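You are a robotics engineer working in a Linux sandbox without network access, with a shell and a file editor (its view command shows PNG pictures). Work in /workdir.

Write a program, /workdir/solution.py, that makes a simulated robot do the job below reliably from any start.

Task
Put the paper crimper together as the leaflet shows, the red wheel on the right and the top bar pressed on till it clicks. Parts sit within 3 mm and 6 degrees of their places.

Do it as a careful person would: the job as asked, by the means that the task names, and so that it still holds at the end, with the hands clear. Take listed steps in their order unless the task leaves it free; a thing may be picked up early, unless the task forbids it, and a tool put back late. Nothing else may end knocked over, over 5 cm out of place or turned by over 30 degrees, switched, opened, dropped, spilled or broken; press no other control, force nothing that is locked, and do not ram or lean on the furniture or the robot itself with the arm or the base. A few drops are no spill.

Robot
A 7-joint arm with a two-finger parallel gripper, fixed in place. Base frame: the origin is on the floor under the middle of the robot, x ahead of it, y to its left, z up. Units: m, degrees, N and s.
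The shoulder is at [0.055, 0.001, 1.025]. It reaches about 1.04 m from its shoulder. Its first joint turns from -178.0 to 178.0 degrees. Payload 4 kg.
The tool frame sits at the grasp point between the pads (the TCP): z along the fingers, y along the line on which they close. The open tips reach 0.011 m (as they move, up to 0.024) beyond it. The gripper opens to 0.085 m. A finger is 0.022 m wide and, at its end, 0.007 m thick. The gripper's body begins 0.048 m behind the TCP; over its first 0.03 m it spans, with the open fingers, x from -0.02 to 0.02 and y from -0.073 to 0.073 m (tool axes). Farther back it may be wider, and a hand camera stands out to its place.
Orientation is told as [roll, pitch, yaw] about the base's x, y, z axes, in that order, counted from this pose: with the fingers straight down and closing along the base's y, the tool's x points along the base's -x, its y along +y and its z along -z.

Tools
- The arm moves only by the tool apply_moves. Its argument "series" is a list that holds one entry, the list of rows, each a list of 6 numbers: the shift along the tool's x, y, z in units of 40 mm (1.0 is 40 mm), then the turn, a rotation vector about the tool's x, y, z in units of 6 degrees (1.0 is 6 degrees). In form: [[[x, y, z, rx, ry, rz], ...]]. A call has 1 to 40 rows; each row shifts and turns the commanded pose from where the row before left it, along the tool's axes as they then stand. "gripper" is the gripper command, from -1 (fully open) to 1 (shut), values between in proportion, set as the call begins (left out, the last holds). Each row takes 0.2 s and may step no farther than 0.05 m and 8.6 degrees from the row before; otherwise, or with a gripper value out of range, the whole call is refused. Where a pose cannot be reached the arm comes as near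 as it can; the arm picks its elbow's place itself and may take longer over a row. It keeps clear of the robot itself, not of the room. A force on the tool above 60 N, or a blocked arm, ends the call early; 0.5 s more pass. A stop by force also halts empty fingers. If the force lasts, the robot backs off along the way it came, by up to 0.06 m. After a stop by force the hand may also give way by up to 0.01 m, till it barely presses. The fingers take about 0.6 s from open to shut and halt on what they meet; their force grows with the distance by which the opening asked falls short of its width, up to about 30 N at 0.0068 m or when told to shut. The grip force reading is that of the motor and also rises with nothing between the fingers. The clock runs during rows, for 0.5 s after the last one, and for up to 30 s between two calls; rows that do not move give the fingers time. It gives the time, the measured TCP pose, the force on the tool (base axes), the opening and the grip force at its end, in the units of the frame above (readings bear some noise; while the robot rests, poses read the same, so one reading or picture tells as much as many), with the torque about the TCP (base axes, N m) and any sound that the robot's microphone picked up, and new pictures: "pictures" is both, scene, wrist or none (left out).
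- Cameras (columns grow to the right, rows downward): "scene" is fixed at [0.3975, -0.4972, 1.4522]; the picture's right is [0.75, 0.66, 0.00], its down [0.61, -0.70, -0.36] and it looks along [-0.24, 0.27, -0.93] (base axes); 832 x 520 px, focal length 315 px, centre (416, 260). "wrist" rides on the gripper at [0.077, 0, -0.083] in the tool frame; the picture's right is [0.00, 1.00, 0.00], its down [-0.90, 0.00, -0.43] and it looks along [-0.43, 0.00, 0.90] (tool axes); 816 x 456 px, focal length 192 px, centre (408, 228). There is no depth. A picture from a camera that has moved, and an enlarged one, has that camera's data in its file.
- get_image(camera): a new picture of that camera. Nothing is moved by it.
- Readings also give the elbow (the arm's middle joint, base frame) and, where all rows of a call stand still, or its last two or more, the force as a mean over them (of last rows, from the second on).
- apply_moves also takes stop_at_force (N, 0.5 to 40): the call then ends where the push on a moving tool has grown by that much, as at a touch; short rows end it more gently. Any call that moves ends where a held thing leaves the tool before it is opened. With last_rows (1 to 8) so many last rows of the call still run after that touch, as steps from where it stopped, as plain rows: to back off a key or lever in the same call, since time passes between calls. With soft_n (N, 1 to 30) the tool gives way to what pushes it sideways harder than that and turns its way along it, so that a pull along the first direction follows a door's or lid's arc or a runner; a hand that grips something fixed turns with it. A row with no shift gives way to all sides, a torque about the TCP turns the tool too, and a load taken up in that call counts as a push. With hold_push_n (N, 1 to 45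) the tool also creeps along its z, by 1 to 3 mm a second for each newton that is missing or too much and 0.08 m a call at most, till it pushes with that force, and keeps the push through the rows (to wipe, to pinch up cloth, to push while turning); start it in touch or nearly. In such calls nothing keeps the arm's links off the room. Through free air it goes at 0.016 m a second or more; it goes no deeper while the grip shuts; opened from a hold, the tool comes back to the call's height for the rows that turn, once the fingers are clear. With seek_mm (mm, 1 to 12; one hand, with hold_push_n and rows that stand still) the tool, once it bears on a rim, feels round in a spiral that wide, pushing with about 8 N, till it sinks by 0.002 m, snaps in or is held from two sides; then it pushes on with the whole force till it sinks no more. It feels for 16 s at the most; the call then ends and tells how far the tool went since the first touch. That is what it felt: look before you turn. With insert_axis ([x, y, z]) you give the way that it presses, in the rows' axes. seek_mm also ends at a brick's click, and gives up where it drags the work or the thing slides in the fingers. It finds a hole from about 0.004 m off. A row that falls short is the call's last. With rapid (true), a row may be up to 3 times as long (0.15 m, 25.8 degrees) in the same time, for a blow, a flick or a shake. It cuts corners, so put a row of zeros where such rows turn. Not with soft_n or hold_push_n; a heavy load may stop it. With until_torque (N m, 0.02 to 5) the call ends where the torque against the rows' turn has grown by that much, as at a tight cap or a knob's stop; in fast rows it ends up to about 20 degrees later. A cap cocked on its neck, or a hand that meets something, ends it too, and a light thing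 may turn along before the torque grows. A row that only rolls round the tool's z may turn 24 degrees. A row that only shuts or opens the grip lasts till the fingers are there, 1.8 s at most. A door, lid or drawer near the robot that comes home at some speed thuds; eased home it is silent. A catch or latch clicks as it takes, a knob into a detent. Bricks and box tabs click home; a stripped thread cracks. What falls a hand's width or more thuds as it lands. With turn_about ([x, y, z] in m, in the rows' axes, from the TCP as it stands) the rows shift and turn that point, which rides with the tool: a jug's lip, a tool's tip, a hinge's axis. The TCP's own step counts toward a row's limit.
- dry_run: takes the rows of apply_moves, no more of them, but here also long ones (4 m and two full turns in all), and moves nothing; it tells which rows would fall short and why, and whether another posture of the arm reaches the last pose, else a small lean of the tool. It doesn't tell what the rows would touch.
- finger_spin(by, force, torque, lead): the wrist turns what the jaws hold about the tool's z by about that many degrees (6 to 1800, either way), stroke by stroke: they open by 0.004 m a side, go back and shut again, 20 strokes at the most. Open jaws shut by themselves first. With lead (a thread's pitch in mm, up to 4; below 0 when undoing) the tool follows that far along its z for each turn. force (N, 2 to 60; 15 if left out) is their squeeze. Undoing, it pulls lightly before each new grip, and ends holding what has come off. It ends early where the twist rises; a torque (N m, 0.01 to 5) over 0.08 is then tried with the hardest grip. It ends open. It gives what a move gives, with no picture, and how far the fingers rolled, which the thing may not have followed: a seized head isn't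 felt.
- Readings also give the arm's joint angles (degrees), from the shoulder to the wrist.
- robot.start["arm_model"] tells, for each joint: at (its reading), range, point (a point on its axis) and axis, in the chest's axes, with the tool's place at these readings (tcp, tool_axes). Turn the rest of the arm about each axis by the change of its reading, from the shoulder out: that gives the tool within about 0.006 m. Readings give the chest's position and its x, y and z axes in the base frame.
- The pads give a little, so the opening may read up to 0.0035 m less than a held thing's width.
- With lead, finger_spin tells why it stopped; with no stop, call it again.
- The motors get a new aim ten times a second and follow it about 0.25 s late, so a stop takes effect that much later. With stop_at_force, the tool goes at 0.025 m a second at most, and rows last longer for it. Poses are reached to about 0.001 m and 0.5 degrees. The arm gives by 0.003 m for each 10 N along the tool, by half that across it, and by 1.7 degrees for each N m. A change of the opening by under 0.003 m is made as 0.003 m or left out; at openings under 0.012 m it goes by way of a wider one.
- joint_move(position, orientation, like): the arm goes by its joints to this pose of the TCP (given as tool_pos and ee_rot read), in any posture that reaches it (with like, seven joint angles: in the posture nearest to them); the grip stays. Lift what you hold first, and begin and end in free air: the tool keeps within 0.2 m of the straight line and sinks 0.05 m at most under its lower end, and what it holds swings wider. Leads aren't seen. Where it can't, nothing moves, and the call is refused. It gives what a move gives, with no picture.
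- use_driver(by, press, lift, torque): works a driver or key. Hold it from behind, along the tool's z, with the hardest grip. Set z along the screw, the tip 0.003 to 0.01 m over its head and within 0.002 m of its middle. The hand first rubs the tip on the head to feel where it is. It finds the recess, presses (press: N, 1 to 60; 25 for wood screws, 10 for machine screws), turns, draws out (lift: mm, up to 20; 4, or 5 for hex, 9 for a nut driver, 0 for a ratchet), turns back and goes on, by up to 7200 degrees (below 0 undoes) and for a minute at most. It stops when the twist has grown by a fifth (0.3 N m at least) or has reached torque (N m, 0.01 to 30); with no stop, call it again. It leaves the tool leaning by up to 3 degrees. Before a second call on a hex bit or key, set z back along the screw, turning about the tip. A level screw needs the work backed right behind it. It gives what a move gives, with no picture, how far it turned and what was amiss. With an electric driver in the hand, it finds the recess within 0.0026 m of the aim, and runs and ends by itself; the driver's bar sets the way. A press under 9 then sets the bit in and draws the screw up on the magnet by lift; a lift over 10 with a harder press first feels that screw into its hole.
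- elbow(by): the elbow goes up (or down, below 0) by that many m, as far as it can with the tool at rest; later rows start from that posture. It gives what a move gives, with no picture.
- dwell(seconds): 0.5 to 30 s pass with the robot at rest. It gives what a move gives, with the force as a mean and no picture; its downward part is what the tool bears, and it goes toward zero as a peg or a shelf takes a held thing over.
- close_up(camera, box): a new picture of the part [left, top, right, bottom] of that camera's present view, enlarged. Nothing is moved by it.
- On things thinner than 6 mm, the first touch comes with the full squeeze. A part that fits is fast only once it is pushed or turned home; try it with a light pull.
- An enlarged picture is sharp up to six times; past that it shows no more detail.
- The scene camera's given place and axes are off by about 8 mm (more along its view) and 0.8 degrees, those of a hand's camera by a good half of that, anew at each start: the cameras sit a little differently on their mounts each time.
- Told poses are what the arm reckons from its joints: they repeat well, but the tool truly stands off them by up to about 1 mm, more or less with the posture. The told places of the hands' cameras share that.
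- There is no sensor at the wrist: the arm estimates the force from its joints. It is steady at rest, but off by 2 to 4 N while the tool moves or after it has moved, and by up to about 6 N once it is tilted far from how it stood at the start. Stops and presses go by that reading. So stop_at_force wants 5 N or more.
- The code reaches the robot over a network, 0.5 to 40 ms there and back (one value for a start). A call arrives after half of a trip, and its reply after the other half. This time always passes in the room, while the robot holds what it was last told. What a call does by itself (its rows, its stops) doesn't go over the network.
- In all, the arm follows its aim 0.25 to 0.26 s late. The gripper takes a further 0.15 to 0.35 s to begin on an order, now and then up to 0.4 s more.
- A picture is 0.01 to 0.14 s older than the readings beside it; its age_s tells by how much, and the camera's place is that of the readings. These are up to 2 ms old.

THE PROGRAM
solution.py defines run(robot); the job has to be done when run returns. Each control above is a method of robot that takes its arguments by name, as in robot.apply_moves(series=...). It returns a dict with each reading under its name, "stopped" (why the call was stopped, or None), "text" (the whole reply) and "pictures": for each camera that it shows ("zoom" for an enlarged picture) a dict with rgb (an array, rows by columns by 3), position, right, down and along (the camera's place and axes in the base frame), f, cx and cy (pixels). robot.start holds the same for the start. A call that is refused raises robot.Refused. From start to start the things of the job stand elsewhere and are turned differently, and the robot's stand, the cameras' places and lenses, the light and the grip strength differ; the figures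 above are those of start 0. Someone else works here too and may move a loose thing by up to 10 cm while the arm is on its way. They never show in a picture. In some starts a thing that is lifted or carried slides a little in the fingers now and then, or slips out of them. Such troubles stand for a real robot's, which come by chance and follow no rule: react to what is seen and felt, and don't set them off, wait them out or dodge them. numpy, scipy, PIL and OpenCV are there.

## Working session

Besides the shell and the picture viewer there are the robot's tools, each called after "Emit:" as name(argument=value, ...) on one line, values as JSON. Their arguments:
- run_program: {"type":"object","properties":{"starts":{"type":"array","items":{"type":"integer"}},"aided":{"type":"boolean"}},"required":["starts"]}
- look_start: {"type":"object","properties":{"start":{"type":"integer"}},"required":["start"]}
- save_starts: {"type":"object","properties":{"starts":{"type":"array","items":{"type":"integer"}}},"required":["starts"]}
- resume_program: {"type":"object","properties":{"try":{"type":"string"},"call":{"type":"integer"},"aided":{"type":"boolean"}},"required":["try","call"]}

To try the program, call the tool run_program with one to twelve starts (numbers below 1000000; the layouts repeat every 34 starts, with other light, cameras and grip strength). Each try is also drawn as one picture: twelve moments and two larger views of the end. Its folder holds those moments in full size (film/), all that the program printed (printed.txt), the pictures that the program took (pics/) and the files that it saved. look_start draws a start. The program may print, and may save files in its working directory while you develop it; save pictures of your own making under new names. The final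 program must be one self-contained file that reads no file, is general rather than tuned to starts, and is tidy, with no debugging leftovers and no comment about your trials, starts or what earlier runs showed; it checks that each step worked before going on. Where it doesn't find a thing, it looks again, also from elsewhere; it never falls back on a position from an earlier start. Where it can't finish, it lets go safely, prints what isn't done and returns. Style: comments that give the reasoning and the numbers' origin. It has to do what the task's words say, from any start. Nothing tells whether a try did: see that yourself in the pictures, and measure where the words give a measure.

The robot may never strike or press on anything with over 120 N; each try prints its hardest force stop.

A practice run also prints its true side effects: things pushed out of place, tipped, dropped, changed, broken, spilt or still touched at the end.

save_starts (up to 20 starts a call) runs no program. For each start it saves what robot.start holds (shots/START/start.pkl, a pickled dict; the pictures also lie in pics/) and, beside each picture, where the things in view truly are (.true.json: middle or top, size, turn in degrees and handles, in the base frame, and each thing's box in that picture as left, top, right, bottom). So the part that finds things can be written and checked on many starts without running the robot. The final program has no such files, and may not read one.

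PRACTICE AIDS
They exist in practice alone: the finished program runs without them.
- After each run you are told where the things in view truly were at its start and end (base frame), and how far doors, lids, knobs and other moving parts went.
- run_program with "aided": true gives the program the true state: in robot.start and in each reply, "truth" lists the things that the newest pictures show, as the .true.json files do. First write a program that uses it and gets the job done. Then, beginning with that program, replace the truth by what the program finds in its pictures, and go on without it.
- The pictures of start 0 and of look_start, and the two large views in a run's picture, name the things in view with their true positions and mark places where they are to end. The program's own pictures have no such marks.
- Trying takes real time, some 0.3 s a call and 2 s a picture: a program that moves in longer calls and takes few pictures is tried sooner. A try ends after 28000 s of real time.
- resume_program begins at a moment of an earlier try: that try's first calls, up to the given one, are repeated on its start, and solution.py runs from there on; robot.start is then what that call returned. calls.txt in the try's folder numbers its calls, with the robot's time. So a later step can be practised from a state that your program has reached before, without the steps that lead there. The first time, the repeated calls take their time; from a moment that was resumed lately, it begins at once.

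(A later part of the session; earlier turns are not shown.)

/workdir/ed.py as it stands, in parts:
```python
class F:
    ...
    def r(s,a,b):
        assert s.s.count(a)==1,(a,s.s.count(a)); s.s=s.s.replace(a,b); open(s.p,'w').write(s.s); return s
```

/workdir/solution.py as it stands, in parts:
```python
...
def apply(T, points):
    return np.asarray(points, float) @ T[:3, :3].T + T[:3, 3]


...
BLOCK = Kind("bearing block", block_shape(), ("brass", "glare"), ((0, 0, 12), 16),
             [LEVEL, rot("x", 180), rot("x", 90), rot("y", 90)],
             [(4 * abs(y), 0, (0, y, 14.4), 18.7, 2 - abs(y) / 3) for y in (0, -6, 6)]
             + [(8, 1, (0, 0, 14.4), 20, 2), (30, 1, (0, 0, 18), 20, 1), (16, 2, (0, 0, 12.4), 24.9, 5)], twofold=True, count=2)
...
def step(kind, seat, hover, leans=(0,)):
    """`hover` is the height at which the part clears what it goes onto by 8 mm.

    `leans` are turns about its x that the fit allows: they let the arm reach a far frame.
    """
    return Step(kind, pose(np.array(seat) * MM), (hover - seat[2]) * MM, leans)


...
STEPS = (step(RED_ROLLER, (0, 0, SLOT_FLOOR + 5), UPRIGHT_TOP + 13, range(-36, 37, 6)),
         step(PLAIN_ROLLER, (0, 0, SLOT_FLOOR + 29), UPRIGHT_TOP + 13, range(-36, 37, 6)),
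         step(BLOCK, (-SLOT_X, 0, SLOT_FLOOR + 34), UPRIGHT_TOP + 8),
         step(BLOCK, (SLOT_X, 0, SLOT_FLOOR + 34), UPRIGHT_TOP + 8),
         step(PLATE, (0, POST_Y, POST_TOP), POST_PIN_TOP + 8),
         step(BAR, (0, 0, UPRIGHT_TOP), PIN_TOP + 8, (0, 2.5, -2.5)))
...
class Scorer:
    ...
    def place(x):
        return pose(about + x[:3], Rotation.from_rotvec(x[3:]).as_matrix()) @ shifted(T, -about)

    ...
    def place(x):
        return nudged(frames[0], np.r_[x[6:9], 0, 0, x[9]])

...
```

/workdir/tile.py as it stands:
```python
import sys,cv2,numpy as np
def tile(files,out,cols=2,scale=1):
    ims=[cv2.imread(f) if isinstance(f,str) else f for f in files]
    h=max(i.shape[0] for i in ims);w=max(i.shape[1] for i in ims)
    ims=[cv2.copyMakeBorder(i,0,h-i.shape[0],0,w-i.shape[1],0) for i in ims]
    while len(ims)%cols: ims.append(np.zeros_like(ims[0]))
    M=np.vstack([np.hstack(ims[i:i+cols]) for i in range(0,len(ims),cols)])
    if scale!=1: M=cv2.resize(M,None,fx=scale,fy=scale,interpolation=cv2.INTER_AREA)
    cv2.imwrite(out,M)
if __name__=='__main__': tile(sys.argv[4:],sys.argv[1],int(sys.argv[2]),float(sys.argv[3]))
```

```bash
cd /workdir && cat src/50_arm.py src/60_bench.py
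```

```text
# ---------------------------------------------------------------------------
# The arm
# ---------------------------------------------------------------------------

FINGERS_DOWN = np.diag([-1.0, 1.0, -1.0])


class GiveUp(Exception):
    """The job cannot be carried on."""


class Setback(Exception):
    """Something is not as it was thought to be: look again and try anew."""


def tool_axes(yaw, pitch=0.0, roll=0.0):
    """Yaw 0 has the camera on the base's -x side; pitch raises the camera and turns its look downward."""
    return rot("z", yaw) @ rot("y", pitch) @ rot("x", roll) @ FINGERS_DOWN


def lean_and_yaw(T):
    """Splits a tool's orientation into a yaw and then a lean (a level rotation vector)."""
    z = T[:3, 2]
    lean = unit(np.cross(-UP, z)) * np.arccos(np.clip(-z[2], -1, 1))
    upright = Rotation.from_rotvec(-lean).as_matrix() @ T[:3, :3]
    return lean, heading(-upright[:, 0])


class Arm:
    def __init__(self, robot):
        self.robot = robot
        self.sounds = []
        self._read(robot.start)
        self.aim = self.tool.copy()
        self.command = -1.0
        self.mount = np.zeros(6)
        wide = View(robot.start["pictures"]["wrist"])
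        self.lens = wide
        self.camera_in_tool = inv(self.tool) @ wide.told
        model = robot.start["arm_model"]
        joints = np.array(model["point"])
        self.shoulder = np.array(robot.start["chest position"]) + joints[1]
        self.upper_arm = np.linalg.norm(joints[3] - joints[1])
        self.forearm = np.linalg.norm(joints[5] - joints[3])
        self.hand_length = np.linalg.norm(np.array(model["tcp"]) - joints[5])

    def _read(self, reply):
        self.reply = reply
        axes = Rotation.from_euler("xyz", reply["ee_rot"], degrees=True).as_matrix() @ FINGERS_DOWN
        self.tool = pose(reply["tool_pos"], axes)
        self.gap = reply["finger_gap"]
        self.sounds += re.findall(r"\w+", str(reply.get("heard") or ""))

    # -- what the arm can reach ---------------------------------------------

    def azimuth(self, point):
        return heading(point - self.shoulder)

    def outward(self, point):
        return unit((point - self.shoulder) * (1, 1, 0))

    def posture(self, T):
        """With the elbow up: the slack in the arm's stretch (m), the elbow, and the two last joints' angles."""
        z = T[:3, 2]
        to_wrist = T[:3, 3] - self.hand_length * z - self.shoulder
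        stretch = np.linalg.norm(to_wrist)
        along = to_wrist / stretch
        cos = np.clip((self.upper_arm ** 2 + stretch ** 2 - self.forearm ** 2) / (2 * self.upper_arm * stretch), -1, 1)
        elbow = self.upper_arm * (cos * along + np.sqrt(1 - cos ** 2) * unit(UP - along * along[2]))
        forearm = unit(to_wrist - elbow)
        y = unit(np.cross(z, forearm))
        twist = np.degrees(np.arctan2(np.cross(T[:3, 1], y) @ z, T[:3, 1] @ y))
        return self.upper_arm + self.forearm - stretch, self.shoulder + elbow, np.degrees(np.arccos(forearm @ z)), twist

    def reaches(self, T, spare):
        """Keeps `spare` (mm and degrees) from a straight elbow, a straight wrist and the joints' ends (117 and 175)."""
        slack, _, bend, twist = self.posture(T)
        return spare * MM < slack < 0.42 and 10 + spare < bend < 117 - spare and abs(twist) < 168 - spare

    def twist(self, T):
        """The last joint's angle; near its ends the present pose's sign is taken from the reading."""
        twist = self.posture(T)[3]
        if distance(T, self.aim) < 0.002 and angle_between(T, self.aim) < 1:
            reading = self.reply["joint angles"][6]
            twist = reading + wrap(twist - reading)
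        return twist

    def between(self, A, B, step=0.02, turn=6.0):
        """Poses from A to B, on an arc about the shoulder, with the wrist turning the way that avoids its end."""
        (lean_a, yaw_a), (lean_b, yaw_b) = lean_and_yaw(A), lean_and_yaw(B)
        a, b = A[:3, 3] - self.shoulder, B[:3, 3] - self.shoulder
        swing = heading(b) - heading(a)
        expected = self.twist(B) - self.twist(A) + swing
        spin = expected + wrap(yaw_b - yaw_a - expected)
        if distance(A, B) < 0.08 and angle_between(A, B) < 20:
            spin = wrap(spin)
        length = np.linalg.norm([np.radians(swing) * max(np.hypot(*a[:2]), np.hypot(*b[:2])),
                                 np.hypot(*a[:2]) - np.hypot(*b[:2]), a[2] - b[2]])
        count = int(max(1, np.ceil(length / step), np.ceil((abs(spin) + np.degrees(np.linalg.norm(lean_b - lean_a))) / turn)))
        poses = []
        for s in np.arange(1, count + 1) / count:
            radius = (1 - s) * np.hypot(*a[:2]) + s * np.hypot(*b[:2])
            p = self.shoulder + rot("z", heading(a) + s * swing) @ (radius, 0, (1 - s) * a[2] + s * b[2])
            lean = Rotation.from_rotvec((1 - s) * lean_a + s * lean_b).as_matrix()
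            poses.append(pose(p, lean @ tool_axes(yaw_a + s * spin)))
        return poses

    # -- moving --------------------------------------------------------------

    def follow(self, waypoints, step=0.03, turn=8.0, gap=None, **options):
        """Goes through the waypoints; tells whether it came to the last one unhindered.

        Rows count from the commanded pose, so that is tracked here as `aim`.
        """
        poses = [self.aim]
        for waypoint in waypoints:
            poses += self.between(poses[-1], waypoint, step, turn)
        # A last row that stands still lets the arm settle before a picture.
        poses.append(poses[-1])
        if gap is not None:
            self.command = float(np.clip(1 - 2 * gap / FULL_GAP, -1, 1))
        for first in range(0, len(poses) - 1, 40):
            part = poses[first:first + 41]
            rows = [(difference(A, B) / np.repeat([0.04, np.radians(6)], 3)).tolist() for A, B in zip(part, part[1:])]
            self._read(self.robot.apply_moves(series=[rows], gripper=self.command, **options))
            if self.reply["stopped"] or any(key.startswith("out of reach") for key in self.reply):
                self.aim = self.tool.copy()
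                return False
            # Moves end some 0.4 mm off at random; only an error that lasts is worth taking over.
            self.aim = nudged(part[-1], 0.15 * difference(part[-1], self.tool))
        return True

    def swing(self, T):
        """Goes to T by the joints and ends with the elbow up; rows would leave the elbow to drift."""
        _, _, bend, twist = self.posture(T)
        angles = Rotation.from_matrix(T[:3, :3] @ FINGERS_DOWN).as_euler("xyz", degrees=True)
        try:
            self._read(self.robot.joint_move(position=T[:3, 3].tolist(), orientation=angles.tolist(),
                                             like=[self.azimuth(T[:3, 3]), 35, 0, 65, 0, bend, twist]))
            self.aim = self.tool.copy() if self.reply["stopped"] else T
        except self.robot.Refused:
            self.follow([T])

    def set_gap(self, gap):
        """A call of one still row lasts till the fingers are there; a gap of 0 grips as hard as it can."""
        self.command = float(np.clip(1 - 2 * gap / FULL_GAP, -1, 1))
        self._read(self.robot.apply_moves(series=[[[0.0] * 6]], gripper=self.command))

    def feel_in(self):
        """Pushes straight down with 10 N and feels round in a 3 mm spiral till what is held sinks."""
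        self._read(self.robot.apply_moves(series=[[[0.0] * 6] * 2], hold_push_n=10, seek_mm=3,
                                          insert_axis=(-self.aim[2, :3]).tolist()))
        self.aim = self.tool.copy()

    # -- looking -------------------------------------------------------------

    def camera_at(self, tool):
        return nudged(tool @ self.camera_in_tool, self.mount)

    def look(self, points=None):
        """A wrist picture, enlarged to hold the given points."""
        if points is None:
            picture = self.robot.get_image(camera="wrist")["pictures"]["wrist"]
        else:
            size = self.lens.size
            at = np.clip(self.lens.project(points, self.camera_at(self.tool)), 0, size)
            # Past six times an enlargement shows no more.
            half = size / 2 * np.clip(np.max((np.ptp(at, axis=0) + 8) / size), 1 / 6, 1)
            middle = np.clip((at.min(0) + at.max(0)) / 2, half, size - half)
            corners = [int(round(c)) for c in (*(middle - half), *(middle + half))]
            picture = self.robot.close_up(camera="wrist", box=corners)["pictures"]["zoom"]
        return View(picture, self.mount, self.tool.copy(), self.gap)

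    def viewpoint(self, target, yaw, pitch, away):
        """The tool pose that has the target `away` from the camera, 6 degrees off its axis, clear of the fingers."""
        R = tool_axes(yaw, pitch)
        sight = self.camera_in_tool[:3, :3] @ rot("x", 6) @ UP
        return pose(target - R @ (self.camera_in_tool[:3, 3] + away * sight), R)


# ---------------------------------------------------------------------------
# What is known of the table and the things on it
# ---------------------------------------------------------------------------

BACK, FRONT, RIGHT, LEFT = 90, -90, 0, 180
HALF_TURN = pose(R=rot("z", 180))


def around(shape, T, margin):
    """Points that enclose the shape with a margin, for framing a picture."""
    return (apply(T, shape.corners)[:, None] + box(*[(-margin, margin)] * 3)).reshape(-1, 3)


class Bench:
    def __init__(self, frame):
        self.frame = frame
        self.white = np.ones(3, np.float32)
        self.edges = {}                                 # the table's, as poses with x outward
        # Till their foot is seen, the leaflets are taken to stand right behind the frame and to have no end.
        self.leaflets_end = 0.45
        self.leaflets = frame @ pose((self.leaflets_end, 0.045, 0))
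        self.loose = {kind: [] for kind in KINDS}       # poses
        self.spots = {kind: [] for kind in KINDS}       # places on the table that have a kind's colour
        self.fitted = []                                # (kind, pose)
        self.clutter = np.zeros((0, 3))                 # points on things that are not of the kit
        self.failed_grips = []                          # tool poses

    @property
    def level(self):
        return self.frame[2, 3]

    def under(self, points):
        """The points on the table's top straight below these."""
        return points * (1, 1, 0) + self.level * UP

    def things(self, but=None):
        """(shape, pose) of all that is known, but for the thing at that pose."""
        parts = self.fitted + [(kind, T) for kind in KINDS for T in self.loose[kind]]
        return [(FRAME, self.frame)] + [(kind.shape, T) for kind, T in parts if T is not but]

    def wanted(self, kind):
        return kind.count - sum(other is kind for other, _ in self.fitted)

    def replace(self, kind, old, new):
        """Notes that a loose thing lies elsewhere; None for `old` adds it, None for `new` takes it away."""
        self.loose[kind] = [T for T in self.loose[kind] if T is not old] + ([] if new is None else [new])

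    def margin(self, points):
        """How far points on the table's top lie inside its edges and clear of the leaflets."""
        right, back = np.moveaxis(apply(inv(self.leaflets), points)[..., :2], -1, 0)
        # The table reaches back at least as far as the leaflets' stand, which is 165 mm deep.
        return np.min([np.maximum(right, -back), 0.165 - back]
                      + [-apply(inv(edge), points)[..., 0] for edge in self.edges.values()], 0)

    # -- seeing --------------------------------------------------------------

    def covered(self, view, margin):
        """A mask of the fingers and the known things, widened by a margin (m)."""
        known = np.max([silhouette(view, shape, T) for shape, T in self.things() + view.fingers], 0)
        return ndimage.maximum_filter(known, 1 + int(2 * margin * view.f / (view.eye[2] - self.level)))

    def on_table(self, view, margin):
        """A mask of where the view shows the table's top, or what lies on it."""
        ground, back = view.ground(self.level), inv(self.leaflets)
        behind = LEAFLETS.hides(apply(back, ground.reshape(-1, 3)), apply(back, view.eye)).reshape(ground.shape[:2])
        return (self.margin(ground) > margin) & ~behind

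    def note_edges(self, view):
        """The frame is screwed on square to the table; the leaflet stands loose, and may be askew."""
        covered = self.covered(view, 0.004)

        def start(bearing, out):
            return self.frame @ pose(R=rot("z", bearing)) @ pose((out, 0, 0))

        for bearing, span in ((FRONT, (-0.17, 0.17)), (RIGHT, (-0.18, 0.05)), (LEFT, (-0.05, 0.18))):
            edge = straight_edge(view, covered, start(bearing, 0.1), span, 1.5, (0.006, 0.1))
            if edge is not None:
                self.edges[bearing] = edge
        foot = straight_edge(view, covered, start(BACK, 0.047), (-0.15, 0.15), 12, (0.006,))
        if foot is not None:
            self.leaflets_end = edge_end(view, covered, foot) or self.leaflets_end
            self.leaflets = foot @ pose((0, -self.leaflets_end, 0), rot("z", -90))

    def note_light(self, view):
        """The grey table fills most of the ground round the frame."""
        x, y = np.meshgrid(np.arange(-0.25, 0.25, 0.005), np.arange(-0.18, 0.04, 0.005))
        at = view.project(apply(self.frame, np.c_[x.ravel(), y.ravel(), np.zeros(x.size)]))
        colours = view.sample(at[view.inside(at)]) + 1
        self.white = np.median(colours / colours.mean(1, keepdims=True), 0)

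    def colour_of(self, kind, view):
        maps = colour_maps(view, self.white, self.level)
        return np.max([maps[name] for name in kind.colours], 0)

    def unexplained(self, kind, view):
        """A mask of the view without the fingers and the known things that could be taken for this kind."""
        alike = [other.shape for other in KINDS if set(other.colours) & set(kind.colours)]
        # The rest's wood has the brass's hue where it glares, and its shadows are as dark as the bar.
        alike += [other.shape for other in KINDS[:KINDS.index(kind)] if kind in (BLOCK, BAR)]
        return 1 - np.max([silhouette(view, shape, T) for shape, T in self.things() if shape in alike]
                          + [silhouette(view, *view.fingers[0])], 0)

    def take_stock(self, views):
        """Finds the loose things anew, as far as they lie the usual way up."""
        self.loose, self.spots = ({kind: [] for kind in KINDS} for _ in range(2))
        on_table = [self.on_table(view, 0) for view in views]
        maps = [colour_maps(view, self.white, self.level) for view in views]
        for kind in filter(self.wanted, KINDS):
            finds = [find for shot in zip(views, maps, on_table) for find in self._detect(kind, *shot)]
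            for find in sorted(finds, key=lambda find: -find.merit):
                if len(self.loose[kind]) < self.wanted(kind) and not self._overlaps(kind, find.pose):
                    self.loose[kind].append(find.pose)
        for view in views:
            self.note_edges(view)
        self.note_clutter(views)

    def _detect(self, kind, view, maps, on_table):
        free = self.unexplained(kind, view)
        colour = np.max([maps[name] for name in kind.colours], 0) * free
        per_metre = view.f / (view.eye[2] - self.level)
        length = np.ptp(kind.shape.corners, axis=0).max()
        stance = raised(kind.stances[0], self.level)
        if kind is REST:
            # Rollers hide most of the rest's edges, but they tell where it stands: wood in the right place is enough.
            for T, side in itertools.product(self.loose[RED_ROLLER] + self.loose[PLAIN_ROLLER], SIDES):
                find = settle([(view, colour)], kind.shape, T @ pose((0, side * REST_AXLE_Y * MM, 0)) @ inv(IN_REST),
                              self.things(), slide=0.003, spin=3)
                if find.colour > 0.7 and find.seen > 0.3:
                    yield find._replace(merit=find.merit + 0.5)
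        for peak in peaks(maps[kind.colours[0]] * free * on_table, kind.mark_width * per_metre,
                          0.6 * length * per_metre, kind.count + 3):
            spot = view.on_level(peak, apply(stance, kind.mark)[2])
            self.spots[kind].append(spot)
            guesses = spun(stance, kind.mark, spot, 180 if kind.twofold else 360)
            finds = locate([(view, colour)], kind.shape, guesses, max(0.01, 0.25 * length), self.things())
            if kind.rolls and finds and finds[0].colour > 0.7:
                finds[0] = off_the_flutes([(view, colour)], kind.shape, finds[0], self.things())
            yield from filter(plausible, finds)

    def _overlaps(self, kind, T):
        """Whether a known thing takes up that place; it may be the same one, seen in another view."""
        inside = [np.vstack([shape.skin, [centre for centre, _ in shape.spheres]]) for shape, _ in self.things()]
        return (any(distance(T, U) < 0.015 for U in self.loose[kind])
                or any(kind.shape.clearance(apply(inv(T) @ U, points), 0.0) < -3.5 * MM
                       for points, (_, U) in zip(inside, self.things())))

    def note_clutter(self, views):
        """Coloured patches that no known thing explains are taken to stand 50 mm high."""
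        points = []
        for view in views:
            ground, least = view.ground(self.level), int(0.007 * view.f / (view.eye[2] - self.level))
            odd = (hue_sat_val(view.rgb / self.white)[1] > 0.3) & (self.covered(view, 0.01) == 0)
            points.append(ground[ndimage.minimum_filter(odd & self.on_table(view, 0.01), least)])
        points = np.vstack(points)
        _, first = np.unique(np.floor(points[:, :2] / 0.008), axis=0, return_index=True)
        self.clutter = np.vstack([points[first] + height * UP for height in (0.005, 0.02, 0.035, 0.05)])

    def identify(self, kind, views, near, seat):
        """The Find of a fallen thing, from close views all round; it may lie any way up, on anything, or in its seat."""
        things, shots, marks = self.things(), [], []
        for view in views:
            free = self.unexplained(kind, view)
            # Where a look-alike stands behind it, the colour speaks neither for the thing nor against it.
            shots.append((view, np.where(free, self.colour_of(kind, view), np.float32(0.4))))
            marks.append((view, colour_maps(view, self.white, self.level)[kind.colours[0]] * free))
        spot = meeting_point(marks, self.under(near), kind.mark_width)
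        radius = max(0.01, 0.25 * np.ptp(kind.shape.corners, axis=0).max())
        loosely = dict(slide=0.01, sink=0.01, tilt=15)
        finds = [settle(shots, kind.shape, seat, things, **loosely)]
        for stance in kind.stances:
            finds += locate(shots, kind.shape, spun(raised(stance, self.level), kind.mark, spot, 360), radius, things)
        best = best_of(finds)
        if best.edges < 0.75 or best.colour < 0.6:
            guesses = [T for R in kind.tilts() for T in spun(pose(spot - R @ kind.mark, R), kind.mark, spot, 360, 10)]
            finds += locate(shots, kind.shape, guesses, radius, things, rise=radius, tries=24, **loosely)
            finds += [polish(shots, kind.shape, find, things, **loosely) for find in sorted(finds, key=lambda find: -find.merit)[:4]]
            # A pose that is free to tilt always fits a little better.
            best = max(finds, key=lambda find: find.merit + 0.04 * (find is best))
        # From so near and from three sides, more edges agree than from afar.
        return best if plausible(best) and best.edges > 0.6 and not self._overlaps(kind, best.pose) else None

    def refind(self, kind, T, view):
        """The Find of a loose thing near where it is thought to lie, or None."""
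        middle = apply(T, kind.shape.corners.mean(0))
        guesses = [turned_about_up(T, a, middle) for a in range(-12, 13, 6)]
        shots, things = [(view, self.colour_of(kind, view))], self.things(but=T)
        find = best_of([settle(shots, kind.shape, T, things)] + locate(shots, kind.shape, guesses, 0.012, things))
        if kind.rolls:
            find = off_the_flutes(shots, kind.shape, find, things)
        return find if plausible(find) else None

    def in_hand(self, grip, view):
        """The Find of the held part, or None. Between flat pads it can only slide along them and turn in their plane."""
        kind = grip.kind
        colour, things = self.colour_of(kind, view), self.things()
        pads = pose((0, 0, tip_reach(grip.width) - 0.008))

        def place(x):
            return nudged(view.tool @ pads, x) @ inv(pads) @ grip.hold

        def fitted(along, out, turn, freedom):
            spread = np.array([MM * freedom, MM, 0.7 * MM * freedom, 0.01, 0.015 * freedom, 0.01])
            x, edges = fit([Sighting(view, kind.shape, place, things)], [along * MM, 0, out * MM, 0, np.radians(turn), 0],
                           spread, [3, 2, 1.3, 0.8, 0.5], np.zeros(6))
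            return appraise(view, colour, kind.shape, place(x), edges, things)

        best = fitted(0, 0, 0, 1)
        if best.edges < 0.8:
            slid = max((fitted(*start, 8) for start in itertools.product((0, -5, 5), (0, 5, -5, 10), (0, -10, 10, -20, 20, -30, 30))),
                       key=lambda find: find.edges)
            if slid.edges > best.edges + 0.1 or not plausible(best):
                best = slid
        return best if plausible(best) else None

    # -- room to move --------------------------------------------------------

    def obstacles(self, but=None):
        return np.vstack([apply(T, shape.skin) for shape, T in self.things(but)] + [self.clutter])

    def room(self, obstacles, shape, T, enough=0.012):
        """The least distance from a shape to the obstacles' points, the leaflets and any wall beside the table."""
        least = shape.clearance(apply(inv(T), obstacles), enough)
        walls = [-apply(inv(edge) @ T, shape.corners)[:, 0].max() for bearing, edge in self.edges.items() if bearing != FRONT]
        # These lines are known to some 5 mm only.
        return min(least, min(walls + [LEAFLETS.apart(shape, inv(self.leaflets) @ T)]) - 0.006)

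    def over_table(self, shape, T):
        return apply(T, shape.corners)[:, 2].min() - self.level
```

```bash
cd /workdir && cat src/70_plan.py src/x_debug.py; cat lg.sh mk.sh ed.py
```

```text
# ---------------------------------------------------------------------------
# Planning grips and ways
# ---------------------------------------------------------------------------

LIFT = 0.06             # over a grip; the highest loose thing, the red wheel in the rest, stands 49 mm
PITCHES = (0, 10, -10, 20, -20, 30, -30, 45, -45, 55)

# tool: the pose that takes the part; hold: the part's pose in the tool; gap: the opening on the way down.
Grip = collections.namedtuple("Grip", "cost kind tool hold width gap")


class Planner:
    """Works out where the hand may go, with the thing at `moving` left out of the obstacles.

    Costs count in degrees of the tool's lean; a millimetre of room short of 8 costs as much as 5.
    Nothing turns out quite as planned, so plans keep more `spare` reach and room than is asked when they are carried out.
    """

    def __init__(self, arm, bench, moving=None, spare=7):
        self.arm, self.bench, self.spare = arm, bench, spare
        self.obstacles = bench.obstacles(but=moving)

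    def room(self, tool, gap, load=None):
        room = self.bench.room(self.obstacles, hand(gap), tool)
        return room if load is None else min(room, self.bench.room(self.obstacles, load[0], tool @ load[1]))

    def strain(self, tool, rise):
        """The cost of the arm's posture for going straight down to this pose; endless where it can't."""
        if not (self.arm.reaches(tool, self.spare) and self.arm.reaches(raised(tool, rise), self.spare)):
            return np.inf
        slack, _, _, twist = self.arm.posture(raised(tool, rise))
        return 0.03 * abs(twist) + 0.5 * max(0, abs(twist) - 130) + 2 * max(0, 15 - slack / MM) + 60 * abs(tool[2, 1])

    def tightness(self, tool, gap, rise):
        """The cost of what stands near the hand on its way straight down to this pose."""
        room = np.inf
        for height in np.linspace(0, rise, 4):
            room = min(room, self.room(raised(tool, height), gap))
            if room < 0.22 * self.spare * MM:
                return np.inf
        return 5 * max(0, 8 - room / MM)

    # -- grips ---------------------------------------------------------------

    def grips(self, kind, T):
        """The grips that the arm reaches on a thing lying at T, the cheapest first; room is not yet tested."""
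        found = []
        for (cost, axis, middle, width, past), side, roll in itertools.product(
                kind.pinches, SIDES, (0, 12, -12, 24, -24) if kind.rolls else (0,)):
            y = side * T[:3, :3] @ rot("x", roll)[:, axis]
            for pitch in PITCHES if abs(y[2]) < 0.6 else ():
                z = Rotation.from_rotvec(np.radians(pitch) * y).apply(unit(y * y[2] - UP))
                tips = apply(T, np.array(middle) * MM) + past * MM * z
                tool = pose(tips - tip_reach(width * MM) * z, np.c_[np.cross(y, z), y, z])
                # The tips swing farthest out when shut, and must clear the table then.
                rise = max(0, 1.5 * MM - self.bench.over_table(hand(width * MM), tool))
                tool = raised(tool, rise)
                # A grip that has failed before is tried again only when there is no other.
                tried = sum(distance(tool, other) < 0.008 and angle_between(tool, other) < 8 for other in self.bench.failed_grips)
                if rise < 0.008:
                    found.append(Grip(cost + abs(pitch) + 2 * rise / MM + 40 * tried + self.strain(tool, LIFT),
                                      kind, tool, inv(tool) @ T, width * MM, None))
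        return sorted((grip for grip in found if grip.cost < np.inf), key=lambda grip: grip.cost)

    def opened(self, grip):
        """The grip with its opening chosen: 8 mm to spare on each side, or less where it is cramped."""
        T, shape = grip.tool @ grip.hold, grip.kind.shape
        best = (np.inf, 0.0)
        for spare in (8, 5, 3):
            gap, cost = grip.width + 2 * spare * MM, 3 * (8 - spare)
            if cost < best[0] and all(hand(gap).clearance(apply(inv(raised(grip.tool, height)) @ T, shape.skin), 2 * MM)
                                      > 1.5 * MM for height in (0, 0.007, 0.014, 0.021)):
                best = min(best, (cost + self.tightness(grip.tool, gap, LIFT), gap))
        # It is better to take a thing from the side where the uprights do not hide it.
        in_frame = inv(self.bench.frame)
        hidden = FRAME.hides(apply(in_frame @ T, shape.skin[::10]), (in_frame @ self.arm.camera_at(grip.tool))[:3, 3]).mean()
        return grip._replace(cost=grip.cost + best[0] + 25 * hidden, gap=best[1])

    def open_grips(self, kind, T):
        """The grips that have room, the cheapest first."""
        return sorted((grip for grip in map(self.opened, self.grips(kind, T)) if grip.cost < np.inf), key=lambda grip: grip.cost)

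    def handy(self, tool, width):
        """Whether the hand points downward, with its fingers about level and clear of the table."""
        return tool[2, 2] < -0.55 and abs(tool[2, 1]) < 0.35 and self.bench.over_table(hand(width), tool) > MM

    def landing(self, hold, width, goals, rise):
        """Of the (cost, pose) goals for a held part, the cheapest as (cost, pose); the cost is endless if none fits."""
        best = (np.inf, None)
        goals = [(cost + self.strain(goal @ inv(hold), rise), goal) for cost, goal in goals if self.handy(goal @ inv(hold), width)]
        for cost, goal in sorted(goals, key=lambda pair: pair[0]):
            if cost < best[0]:
                cost += self.tightness(goal @ inv(hold), width + 8 * MM, rise)
                best = min(best, (cost, goal), key=lambda pair: pair[0])
        return best

    def seats(self, step):
        turns = [np.eye(4), HALF_TURN] if step.kind.twofold else [np.eye(4)]
        return [(0 if step.kind.rolls else 2 * abs(lean), self.bench.frame @ step.seat @ pose(R=rot("x", lean)) @ turn)
                for lean in step.leans for turn in turns]

    def straight_in(self, step, T):
        """The best grip that takes the part from T to its seat at one go, or None."""
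        best = None
        for grip in self.grips(step.kind, T):
            limit = np.inf if best is None else best.cost
            if grip.cost < limit:
                grip = grip._replace(cost=grip.cost + self.landing(grip.hold, grip.width, self.seats(step), step.hover)[0])
            if grip.cost < limit:
                grip = self.opened(grip)
            if grip.cost < limit:
                best = grip
        return best

    def draw_out(self, grip):
        """The level shift that brings a gripped part out from under what it would catch on as it rises."""
        T, rising = grip.tool @ grip.hold, np.arange(0.003, LIFT, 0.004)

        def room(by, heights):
            return min(self.bench.room(self.obstacles, grip.kind.shape, shifted(T, by + h * UP), 0.004) for h in heights)

        at_rest, best = room(0, [MM]), (room(0, rising), np.zeros(3))
        for bearing in range(0, 360, 30) if best[0] < at_rest - MM else ():
            for length in np.arange(0.005, 0.061, 0.005):
                by = length * rot("z", bearing)[:, 0]
                if room(by, [MM]) < min(at_rest, 0.002) - MM or self.room(shifted(grip.tool, by), grip.width) < MM:
                    break
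                best = max(best, (room(by, rising) - 0.03 * length, by), key=lambda pair: pair[0])
        return best[1]

    # -- laying a part elsewhere ---------------------------------------------

    def free_places(self, kind, stance, near):
        """(cost, pose) for laying a thing on the table in that stance, with room all round and in easy reach."""
        bench, places = self.bench, []
        taken = cKDTree(np.vstack([self.obstacles, apply(bench.frame @ STEPS[0].seat, RED_ROLLER.shape.skin)])[:, :2])
        outline = kind.shape.skin[::7]
        for x, y, yaw in itertools.product(np.arange(-0.3, 0.31, 0.025), np.arange(-0.16, 0.01, 0.02), range(0, 360, 30)):
            T = bench.frame @ pose((x, y, 0), rot("z", yaw)) @ stance
            points = apply(T, outline)
            radius = np.hypot(*(T[:2, 3] - self.arm.shoulder[:2]))
            margin = bench.margin(bench.under(points)).min()
            if 0.4 < radius < 0.72 and margin > 0.015:
                room = taken.query(points[:, :2], distance_upper_bound=0.06)[0].min()
                if room > 0.026:
                    cost = max(0, 50 - room / MM) + 0.5 * max(0, 60 - margin / MM) + 50 * np.linalg.norm(T[:3, 3] - near)
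                    places.append((cost, T))
        return sorted(places, key=lambda place: place[0])

    def stances(self, kind, grip):
        """The stances in which a thing in this grip can be set on the table, the most upright first."""
        turns = [np.eye(4), HALF_TURN] if kind.twofold else [np.eye(4)]
        stances = [S @ turn for S in kind.stances if S is not IN_REST for turn in turns[:1 if abs(S[2, 2]) > 0.9 else 2]]
        return sorted((S for S in stances if self.handy(raised(S, self.bench.level) @ inv(grip.hold), grip.width)),
                      key=lambda S: -S[2, 2])

    def leads_on(self, step, T):
        """Whether a part laid at T could go straight in from there, or else be turned a good way toward upright."""
        if T[2, 2] > 0.9:
            return self.straight_in(step, T) is not None
        return self.toppling(step.kind, T) is not None or any(self.opened(grip).cost < np.inf for grip in self.grips(step.kind, T)
                   if any(S[2, 2] > T[2, 2] + 0.5 for S in self.stances(step.kind, grip)))

    def elsewhere(self, step, T):
        """A grip and a place on the table that bring the part nearer to going in, as upright as it can be set."""
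        options = [(grip, S) for grip in self.open_grips(step.kind, T) for S in self.stances(step.kind, grip)]
        places = {}
        for grip, S in sorted(options, key=lambda option: option[0].cost - 200 * round(option[1][2, 2]))[:12]:
            if S.tobytes() not in places:
                places[S.tobytes()] = self.free_places(step.kind, S, T[:3, 3])
            fitting = (place for _, place in places[S.tobytes()][:400]
                       if self.landing(grip.hold, grip.width, [(0, place)], LIFT)[0] < 40)
            for place in itertools.islice(fitting, 12):
                if self.leads_on(step, place):
                    return grip, place
        return None

    # -- pushing what cannot be gripped ---------------------------------------

    def slides(self, kind, T):
        """(gain, direction, length) of straight slides that bring a thing into the open or into reach, the best first."""
        bench, points = self.bench, apply(T, kind.shape.skin[::5])
        tall = cKDTree(self.obstacles[self.obstacles[:, 2] > points[:, 2].min() + 0.003, :2])

        def ease(by):
            margin = bench.margin(bench.under(points + by)).min()
            radius = np.hypot(*(points.mean(0) + by - self.arm.shoulder)[:2])
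            return min(tall.query((points + by)[:, :2])[0].min(), margin, 0.04) - 2 * max(0, radius - 0.7), margin

        slides, (at_first, margin) = [], ease(np.zeros(3))
        room = min(bench.room(self.obstacles, kind.shape, raised(T, 0.002)), 0.004)
        # What lies in something else would drag that along.
        for bearing in range(0, 360, 15) if room > -3 * MM else ():
            d, best = rot("z", bearing)[:, 0], (0.008, 0.0)
            for length in np.arange(0.01, 0.141, 0.01):
                now, inside = ease(d * length)
                if inside < min(margin, 0.03) or bench.room(self.obstacles, kind.shape, shifted(T, d * length + 0.002 * UP)) < room - MM:
                    break
                best = max(best, (now - at_first - 0.15 * length, length))
            if best[1]:
                slides.append((best[0], d, best[1]))
        return sorted(slides, key=lambda slide: -slide[0])

    def toppling(self, kind, T):
        """For a flat thing that stands on edge: the direction that lays it on its underside, if it has room to fall."""
        if kind not in (PLATE, BAR) or abs(T[2, 2]) > 0.3:
            return None
        d, foot = unit(T[:3, 2] * (-1, -1, 0)), self.bench.under(T[:3, 3])
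        R = Rotation.from_rotvec(np.pi / 2 * np.cross(UP, d)).as_matrix()
        lying = pose(foot - R @ foot, R) @ T
        free = all(self.bench.room(self.obstacles, kind.shape, shifted(lying, d * skid)) > 0.005
                   and self.bench.margin(self.bench.under(apply(lying, kind.shape.corners) + d * skid)).min() > 0.01
                   for skid in (0, 0.015))
        return d if free else None

    def push(self, kind, T):
        """The fingertips' pose behind a thing, their gap, and the pose that they push it to; or None."""
        points = apply(T, kind.shape.skin)
        middle, d = points.mean(0), self.toppling(kind, T)
        if d is None:
            # Pushed low, a thing slides; the second height clears the frame's base.
            slides, heights = self.slides(kind, T), [h for h in points[:, 2].min() + (0.003, 0.0105) if h < middle[2] + 0.002]
        else:
            # Its top has to move by 14 mm at most before its weight takes it over.
            slides, heights = [(0, d, 0.024)], [points[:, 2].max() - 0.01]
        leans = [(0, 0)] + [(a * np.cos(b), a * np.sin(b)) for a in (15, 30) for b in np.arange(8) * np.pi / 4]
        best = (np.inf, None)
        for (gain, d, length), lean, turn, height in itertools.product(slides, leans, (0, 180, 90, -90), heights):
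            cost = np.hypot(*lean) + 1000 * (height - gain)
            if cost >= best[0]:
                continue
            # Side by side, the two tips keep a long thing from swinging round.
            gap = 0.0 if turn % 180 else np.clip(0.5 * np.ptp(points @ np.cross(UP, d)) - 0.014, 0, 0.06)
            R = tool_axes(heading(d) + turn, *lean)
            tool = pose(middle - tip_reach(gap) * R[:, 2] + d * ((points - middle) @ d).min(), R)
            tool = raised(tool, height - apply(tool, hand(gap).corners)[:, 2].min())
            while hand(gap).clearance(apply(inv(tool), np.vstack([points, points - 0.02 * UP])), 0.003) < 0.003:
                tool = shifted(tool, -0.002 * d)
            cost += self.strain(tool, LIFT)
            for ahead in (0, length + 0.004, length / 2):
                cost += self.tightness(shifted(tool, ahead * d), gap, LIFT) / 2 if cost < best[0] else 0
            if cost < best[0]:
                best = (cost, (tool, gap, shifted(tool, (length + 0.004) * d)))
        return best[1]

    # -- ways through the air ------------------------------------------------

    def eased(self, tool):
        """The pose, drawn in toward the robot as far as it takes to reach it."""
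        for _ in range(40):
            if self.arm.posture(tool)[0] > 0.006:
                break
            tool = shifted(tool, -0.005 * self.arm.outward(tool[:3, 3]))
        return tool

    def way(self, start, goal, gap, load=None):
        """Waypoints up, across and down, as low as leaves a centimetre of room; failing that, the roomiest."""
        ends = min(self.room(start, gap, load), self.room(goal, gap, load), 0.011) - MM
        best = (0.0, None)
        for lift in np.arange(0, 0.22, 0.02):
            a, b = (self.eased(raised(T, max(start[2, 3], goal[2, 3]) + lift - T[2, 3])) for T in (start, goal))
            across = [a] + [self.eased(T) for T in self.arm.between(a, b, 0.03, 8)]
            up_and_down = self.arm.between(start, a) + self.arm.between(b, goal)
            room = min(min(self.room(T, gap, load) for T in across),
                       min(self.room(T, gap, load) for T in up_and_down) + 0.01 - ends)
            if load is not None and min(self.bench.over_table(load[0], T @ load[1]) for T in across) < 0.03:
                continue
            best = max(best, (room, across + [goal]), key=lambda pair: pair[0])
            if room >= 0.01:
                break
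        return best[1]


import time as _t, traceback as _tb, pickle as _pk
import warnings;warnings.filterwarnings('ignore')
np.set_printoptions(precision=1,suppress=True,linewidth=200)
_L=open('log.txt','w');_S={'n':0,'view':None,'job':None,'sum':[]}
_KEEP=True
def _log(*a):
    j=_S['job'];print(f"[{j.arm.reply['time']:.0f}s c{_t.process_time():.0f}]" if j else '',*a,file=_L,flush=True)
def _rel(T):
    b=_S['job'].bench
    if T is None: return None
    D=inv(b.frame)@T if b else T
    return '[%.1f %.1f %.1f|%.1f %.1f %.1f]'%(*(D[:3,3]*1000),*Rotation.from_matrix(D[:3,:3]).as_euler('xyz',degrees=True))
def _draw(v,items,name):
    im=np.ascontiguousarray(np.clip(v.rgb[:,:,::-1],0,255).astype(np.uint8))
    for k,(S,T) in enumerate(items):
        i,at,n=v.edges_of(S,T,[x for j,x in enumerate(items) if j!=k])
        for u in np.round(at).astype(int): im[u[1]:u[1]+2,u[0]]=(255,0,255)
    _S['n']+=1;cv2.imwrite(f"d{_S['n']:02d}_{name}.jpg",im,[1,90]);return f"d{_S['n']:02d}"
def _wrap(cls,name,after=None,before=None):
    f=getattr(cls,name)
    def g(self,*a,**k):
        if before: before(self,*a,**k)
        r=f(self,*a,**k)
        if after: after(self,r,*a,**k)
        return r
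    setattr(cls,name,g)
_vi=View.__init__
def _vinit(s,p,mount=np.zeros(6),tool=None,gap=None):
    _vi(s,p,mount,tool,gap);s._raw=(p,mount.copy(),tool,gap)
View.__init__=_vinit
def _pack(v):
    p,m,t,g=v._raw;q={k:p[k] for k in('position','right','down','along','f','cx','cy')};q['png']=cv2.imencode('.png',np.asarray(p['rgb'],np.uint8))[1];return q,m,t,g
def _keep(name,views,**o):
    if not _KEEP: return
    j=_S['job'];b=j.bench
    _pk.dump(dict(views=[_pack(v) for v in views],frame=b.frame,white=b.white,edges=b.edges,leaflets=b.leaflets,clutter=b.clutter,loose={k.name:v for k,v in b.loose.items()},fitted=[(k.name,T) for k,T in b.fitted],truth=_S.get('truth'),**o),open(f"k{_S['n']:02d}_{name}.pkl",'wb'))
class _Spy:
    def __init__(s,r): s.r=r
    def __getattr__(s,n):
        f=getattr(s.r,n)
        if n in('close_up','get_image'):
            def g(**k):
                x=f(**k);_S['truth']=x.get('truth');return x
            return g
        return f
_wrap(Job,'__init__',lambda s,r,*a:_S.update(job=s))
def _mv(s,r,*a,**k):
    R=s.reply;_log('  move',r,_rel(s.tool@pose(R=FINGERS_DOWN)),'gap',round(s.gap*1000,1),'F',R['force'],'j',np.round(R['joint angles']).astype(int),(R['stopped'] or '')[:60],R.get('heard',''),[l[:80] for l in R['text'].splitlines() if 'reach' in l] or '')
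_wrap(Arm,'follow',_mv);_wrap(Arm,'swing',_mv);_wrap(Arm,'set_gap',_mv)
_wrap(Arm,'look',lambda s,r,*a:_S.update(view=r))
def _F(f): return None if f is None else f'e{f.edges:.2f} c{f.colour:.2f} s{f.seen:.2f} {_rel(f.pose)}'
def _rf(s,r,kind,T,v):
    _log('refind',kind.name,_F(r),_draw(v,[(kind.shape,r.pose if r else T)],'refind'));_keep('refind',[v],kind=kind.name,T=T)
_wrap(Bench,'refind',_rf)
def _stock(s,r,views):
    _log('stock',' '.join(k.name[:5]+_rel(T) for k in KINDS for T in s.loose[k]),[_draw(v,s.things(),'stock') for v in views[-2:]],_rel(s.leaflets),{k:int(distance(s.frame,a)*1000) for k,a in s.edges.items()});_keep('stock',views)
_wrap(Bench,'take_stock',_stock)
_wrap(Job,'measure_frame',lambda s,r:_log('frame',s.bench.frame[:3,3]*1000,round(heading(s.bench.frame[:3,0]),2),'mount',s.arm.mount[:3]*1000,np.degrees(s.arm.mount[3:])))
def _pitch(T): return round(float(np.degrees(np.arcsin(T[2,0]))))
_wrap(Job,'take',None,lambda s,T,g:_log('TAKE',g.kind.name,_rel(T),'cost',round(g.cost),'pitch',_pitch(g.tool),'w',g.width,'gap',round(g.gap,3)))
_ap=appraise
def appraise(*a):
    f=_ap(*a);_S.setdefault('finds',[]).append(f);return f
def _ih(s,r,grip,v):
    kind=grip.kind;f=_S['finds'];b=r or max(f,key=lambda f:f.edges);d=difference(grip.hold,inv(v.tool)@b.pose)
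    _log('hold' if r else 'hold FAIL',_F(b),f'nom e{f[0].edges:.2f} max e{max(x.edges for x in f):.2f} slid',d[:3]*1000,np.degrees(d[3:]),_draw(v,[(kind.shape,b.pose)]+s.things(),'hold'));_keep('hold',[v],kind=kind.name,grip=tuple(grip._replace(kind=kind.name)))
    if np.linalg.norm(d[:3])>0.0025 or np.linalg.norm(d[3:])>0.05: _S['sum'].append(f'slid({kind.name[:5]})')
_wrap(Bench,'in_hand',_ih,lambda *a:_S.update(finds=[]))
_wrap(Job,'put',lambda s,r,*a,**k:_log('PUT',_rel(r),'short',round(s.short_of(r)*1000,1)))
_wrap(Arm,'feel_in',lambda s,r:(_log('FEEL',_rel(s.tool@pose(R=FINGERS_DOWN)),s.reply['stopped']),_S['sum'].append('feel')))
def _se(s,r,step,T):
    f=_S['finds'][-1];_log('seated',r,_F(f),_draw(_S['view'],[(step.kind.shape,f.pose)]+s.bench.things(),'seated'));_keep('seated',[_S['view']],kind=step.kind.name,T=T)
    if not r: _S['sum'].append(f'unseated({step.kind.name[:5]})')
_wrap(Job,'seated',_se)
_wrap(Job,'sits',lambda s,r,step,T,v,al:al==1 and (_log('INSPECT',step.kind.name,r,_F(_S['finds'][-1]),_draw(v,s.bench.things(),'inspect')),_keep('inspect',[v])))
_wrap(Planner,'draw_out',lambda s,r,g:np.any(r) and (_log('DRAW',r*1000),_S['sum'].append('draw')))
def _id(s,r,kind,views,near,seat):
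    _log('IDENT',kind.name,_rel(pose(near)),_F(r),[_draw(v,[(kind.shape,r.pose)] if r else [],'ident') for v in views]);_keep('ident',views,kind=kind.name,near=near,seat=seat)
    _S['sum'].append(f'id({kind.name[:5]} {r and round(r.pose[2,2],1)})')
_wrap(Bench,'identify',_id)
_wrap(Planner,'push',lambda s,r,kind,T:(_log('PUSH',r and (_rel(r[0]),r[1],_rel(r[2]))),_S['sum'].append('push')))
_wrap(Job,'lay_aside',None,lambda s,step,T:(_log('ASIDE',step.kind.name,_rel(T)),_S['sum'].append(f'aside({step.kind.name[:5]})')))
_si=Setback.__init__
def _sb(self,*a): _si(self,*a);_log('SETBACK',*a);_S['sum'].append(a[0][-22:])
Setback.__init__=_sb
_run=run
def run(robot):
    try: _run(_Spy(robot))
    except Exception: _log(_tb.format_exc());print('CRASH',_tb.format_exc()[-300:])
    _log('END',_S['job'].arm.sounds);print('; '.join(k+(f' x{n}' if n>1 else '') for k,n in collections.Counter(_S['sum']).items()),_S['job'].arm.sounds)
# usage: lg.sh run [pattern]
cut -c1-${W:-190} runs/$1/log.txt | grep -v "  move True\|  move None\|force on the tool changed" | grep -E "${2:-.}"
cd /workdir; cat src/[1-8]*.py src/x_debug.py > solution.py; python -m py_compile solution.py; wc -l solution.py
class F:
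    def __init__(s,n): import glob; s.p=glob.glob(f'/workdir/src/{n}*')[0]; s.s=open(s.p).read()
    def r(s,a,b):
        assert s.s.count(a)==1,(a,s.s.count(a)); s.s=s.s.replace(a,b); open(s.p,'w').write(s.s); return s
```

```bash
cd /workdir && ls runs/020_start22/*inspect.jpg && python tile.py v/a.png 2 0.9 runs/020_start22/d35_inspect.jpg runs/020_start22/d39_inspect.jpg runs/020_start22/d41_inspect.jpg runs/020_start33/d41_inspect.jpg
```

```text
runs/020_start22/d33_inspect.jpg
runs/020_start22/d34_inspect.jpg
runs/020_start22/d35_inspect.jpg
runs/020_start22/d36_inspect.jpg
runs/020_start22/d37_inspect.jpg
runs/020_start22/d38_inspect.jpg
runs/020_start22/d39_inspect.jpg
runs/020_start22/d40_inspect.jpg
runs/020_start22/d41_inspect.jpg
runs/020_start22/d42_inspect.jpg
```

View /workdir/v/a.png

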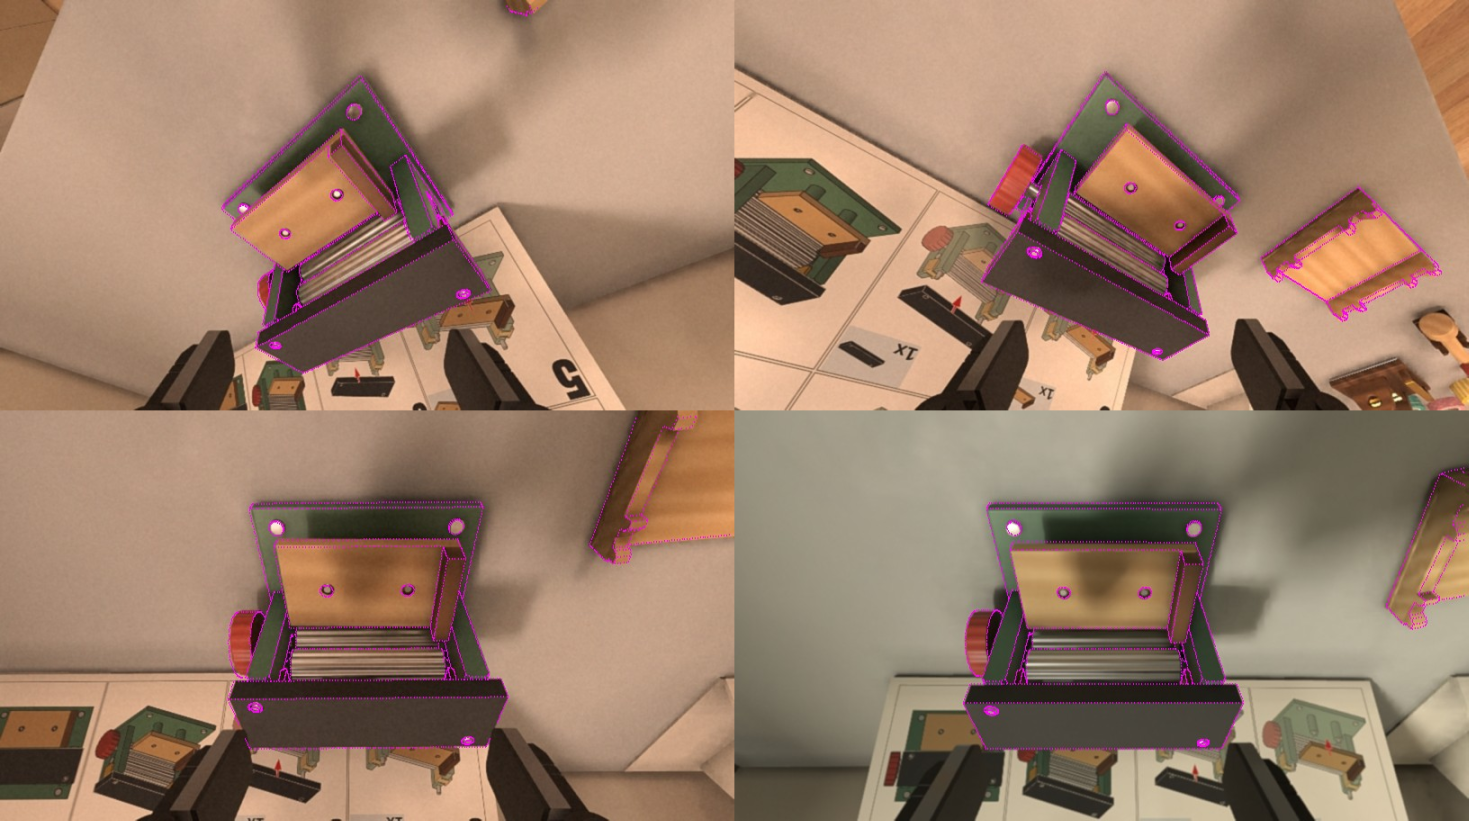

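```bash
cd /workdir && python - <<'E'
from ed import F
F('80').r('''        """Looks at the finished crimper from the front and the sides; returns the steps whose part is not seen in place."""
        arm, bench = self.arm, self.bench
        target, doubts = apply(bench.frame, (0, -0.02, 0.05)), list(zip(STEPS, bench.fitted))
''','''        """Looks the finished crimper over; returns the steps whose part is not seen in place."""
        arm, bench = self.arm, self.bench
        target = apply(bench.frame, (0, -0.02, 0.05))
        # The bar hides the blocks, but it also shuts them in, and it can't go home on one that stands too high.
        doubts = [(step, fitted) for step, fitted in zip(STEPS, bench.fitted) if step.kind is not BLOCK]
''')
E
sh mk.sh; tail -3 solution.py
```

```text
2115 solution.py
    try: _run(_Spy(robot))
    except Exception: _log(_tb.format_exc());print('CRASH',_tb.format_exc()[-300:])
    _log('END',_S['job'].arm.sounds);print('; '.join(k+(f' x{n}' if n>1 else '') for k,n in collections.Counter(_S['sum']).items()),_S['job'].arm.sounds)
```

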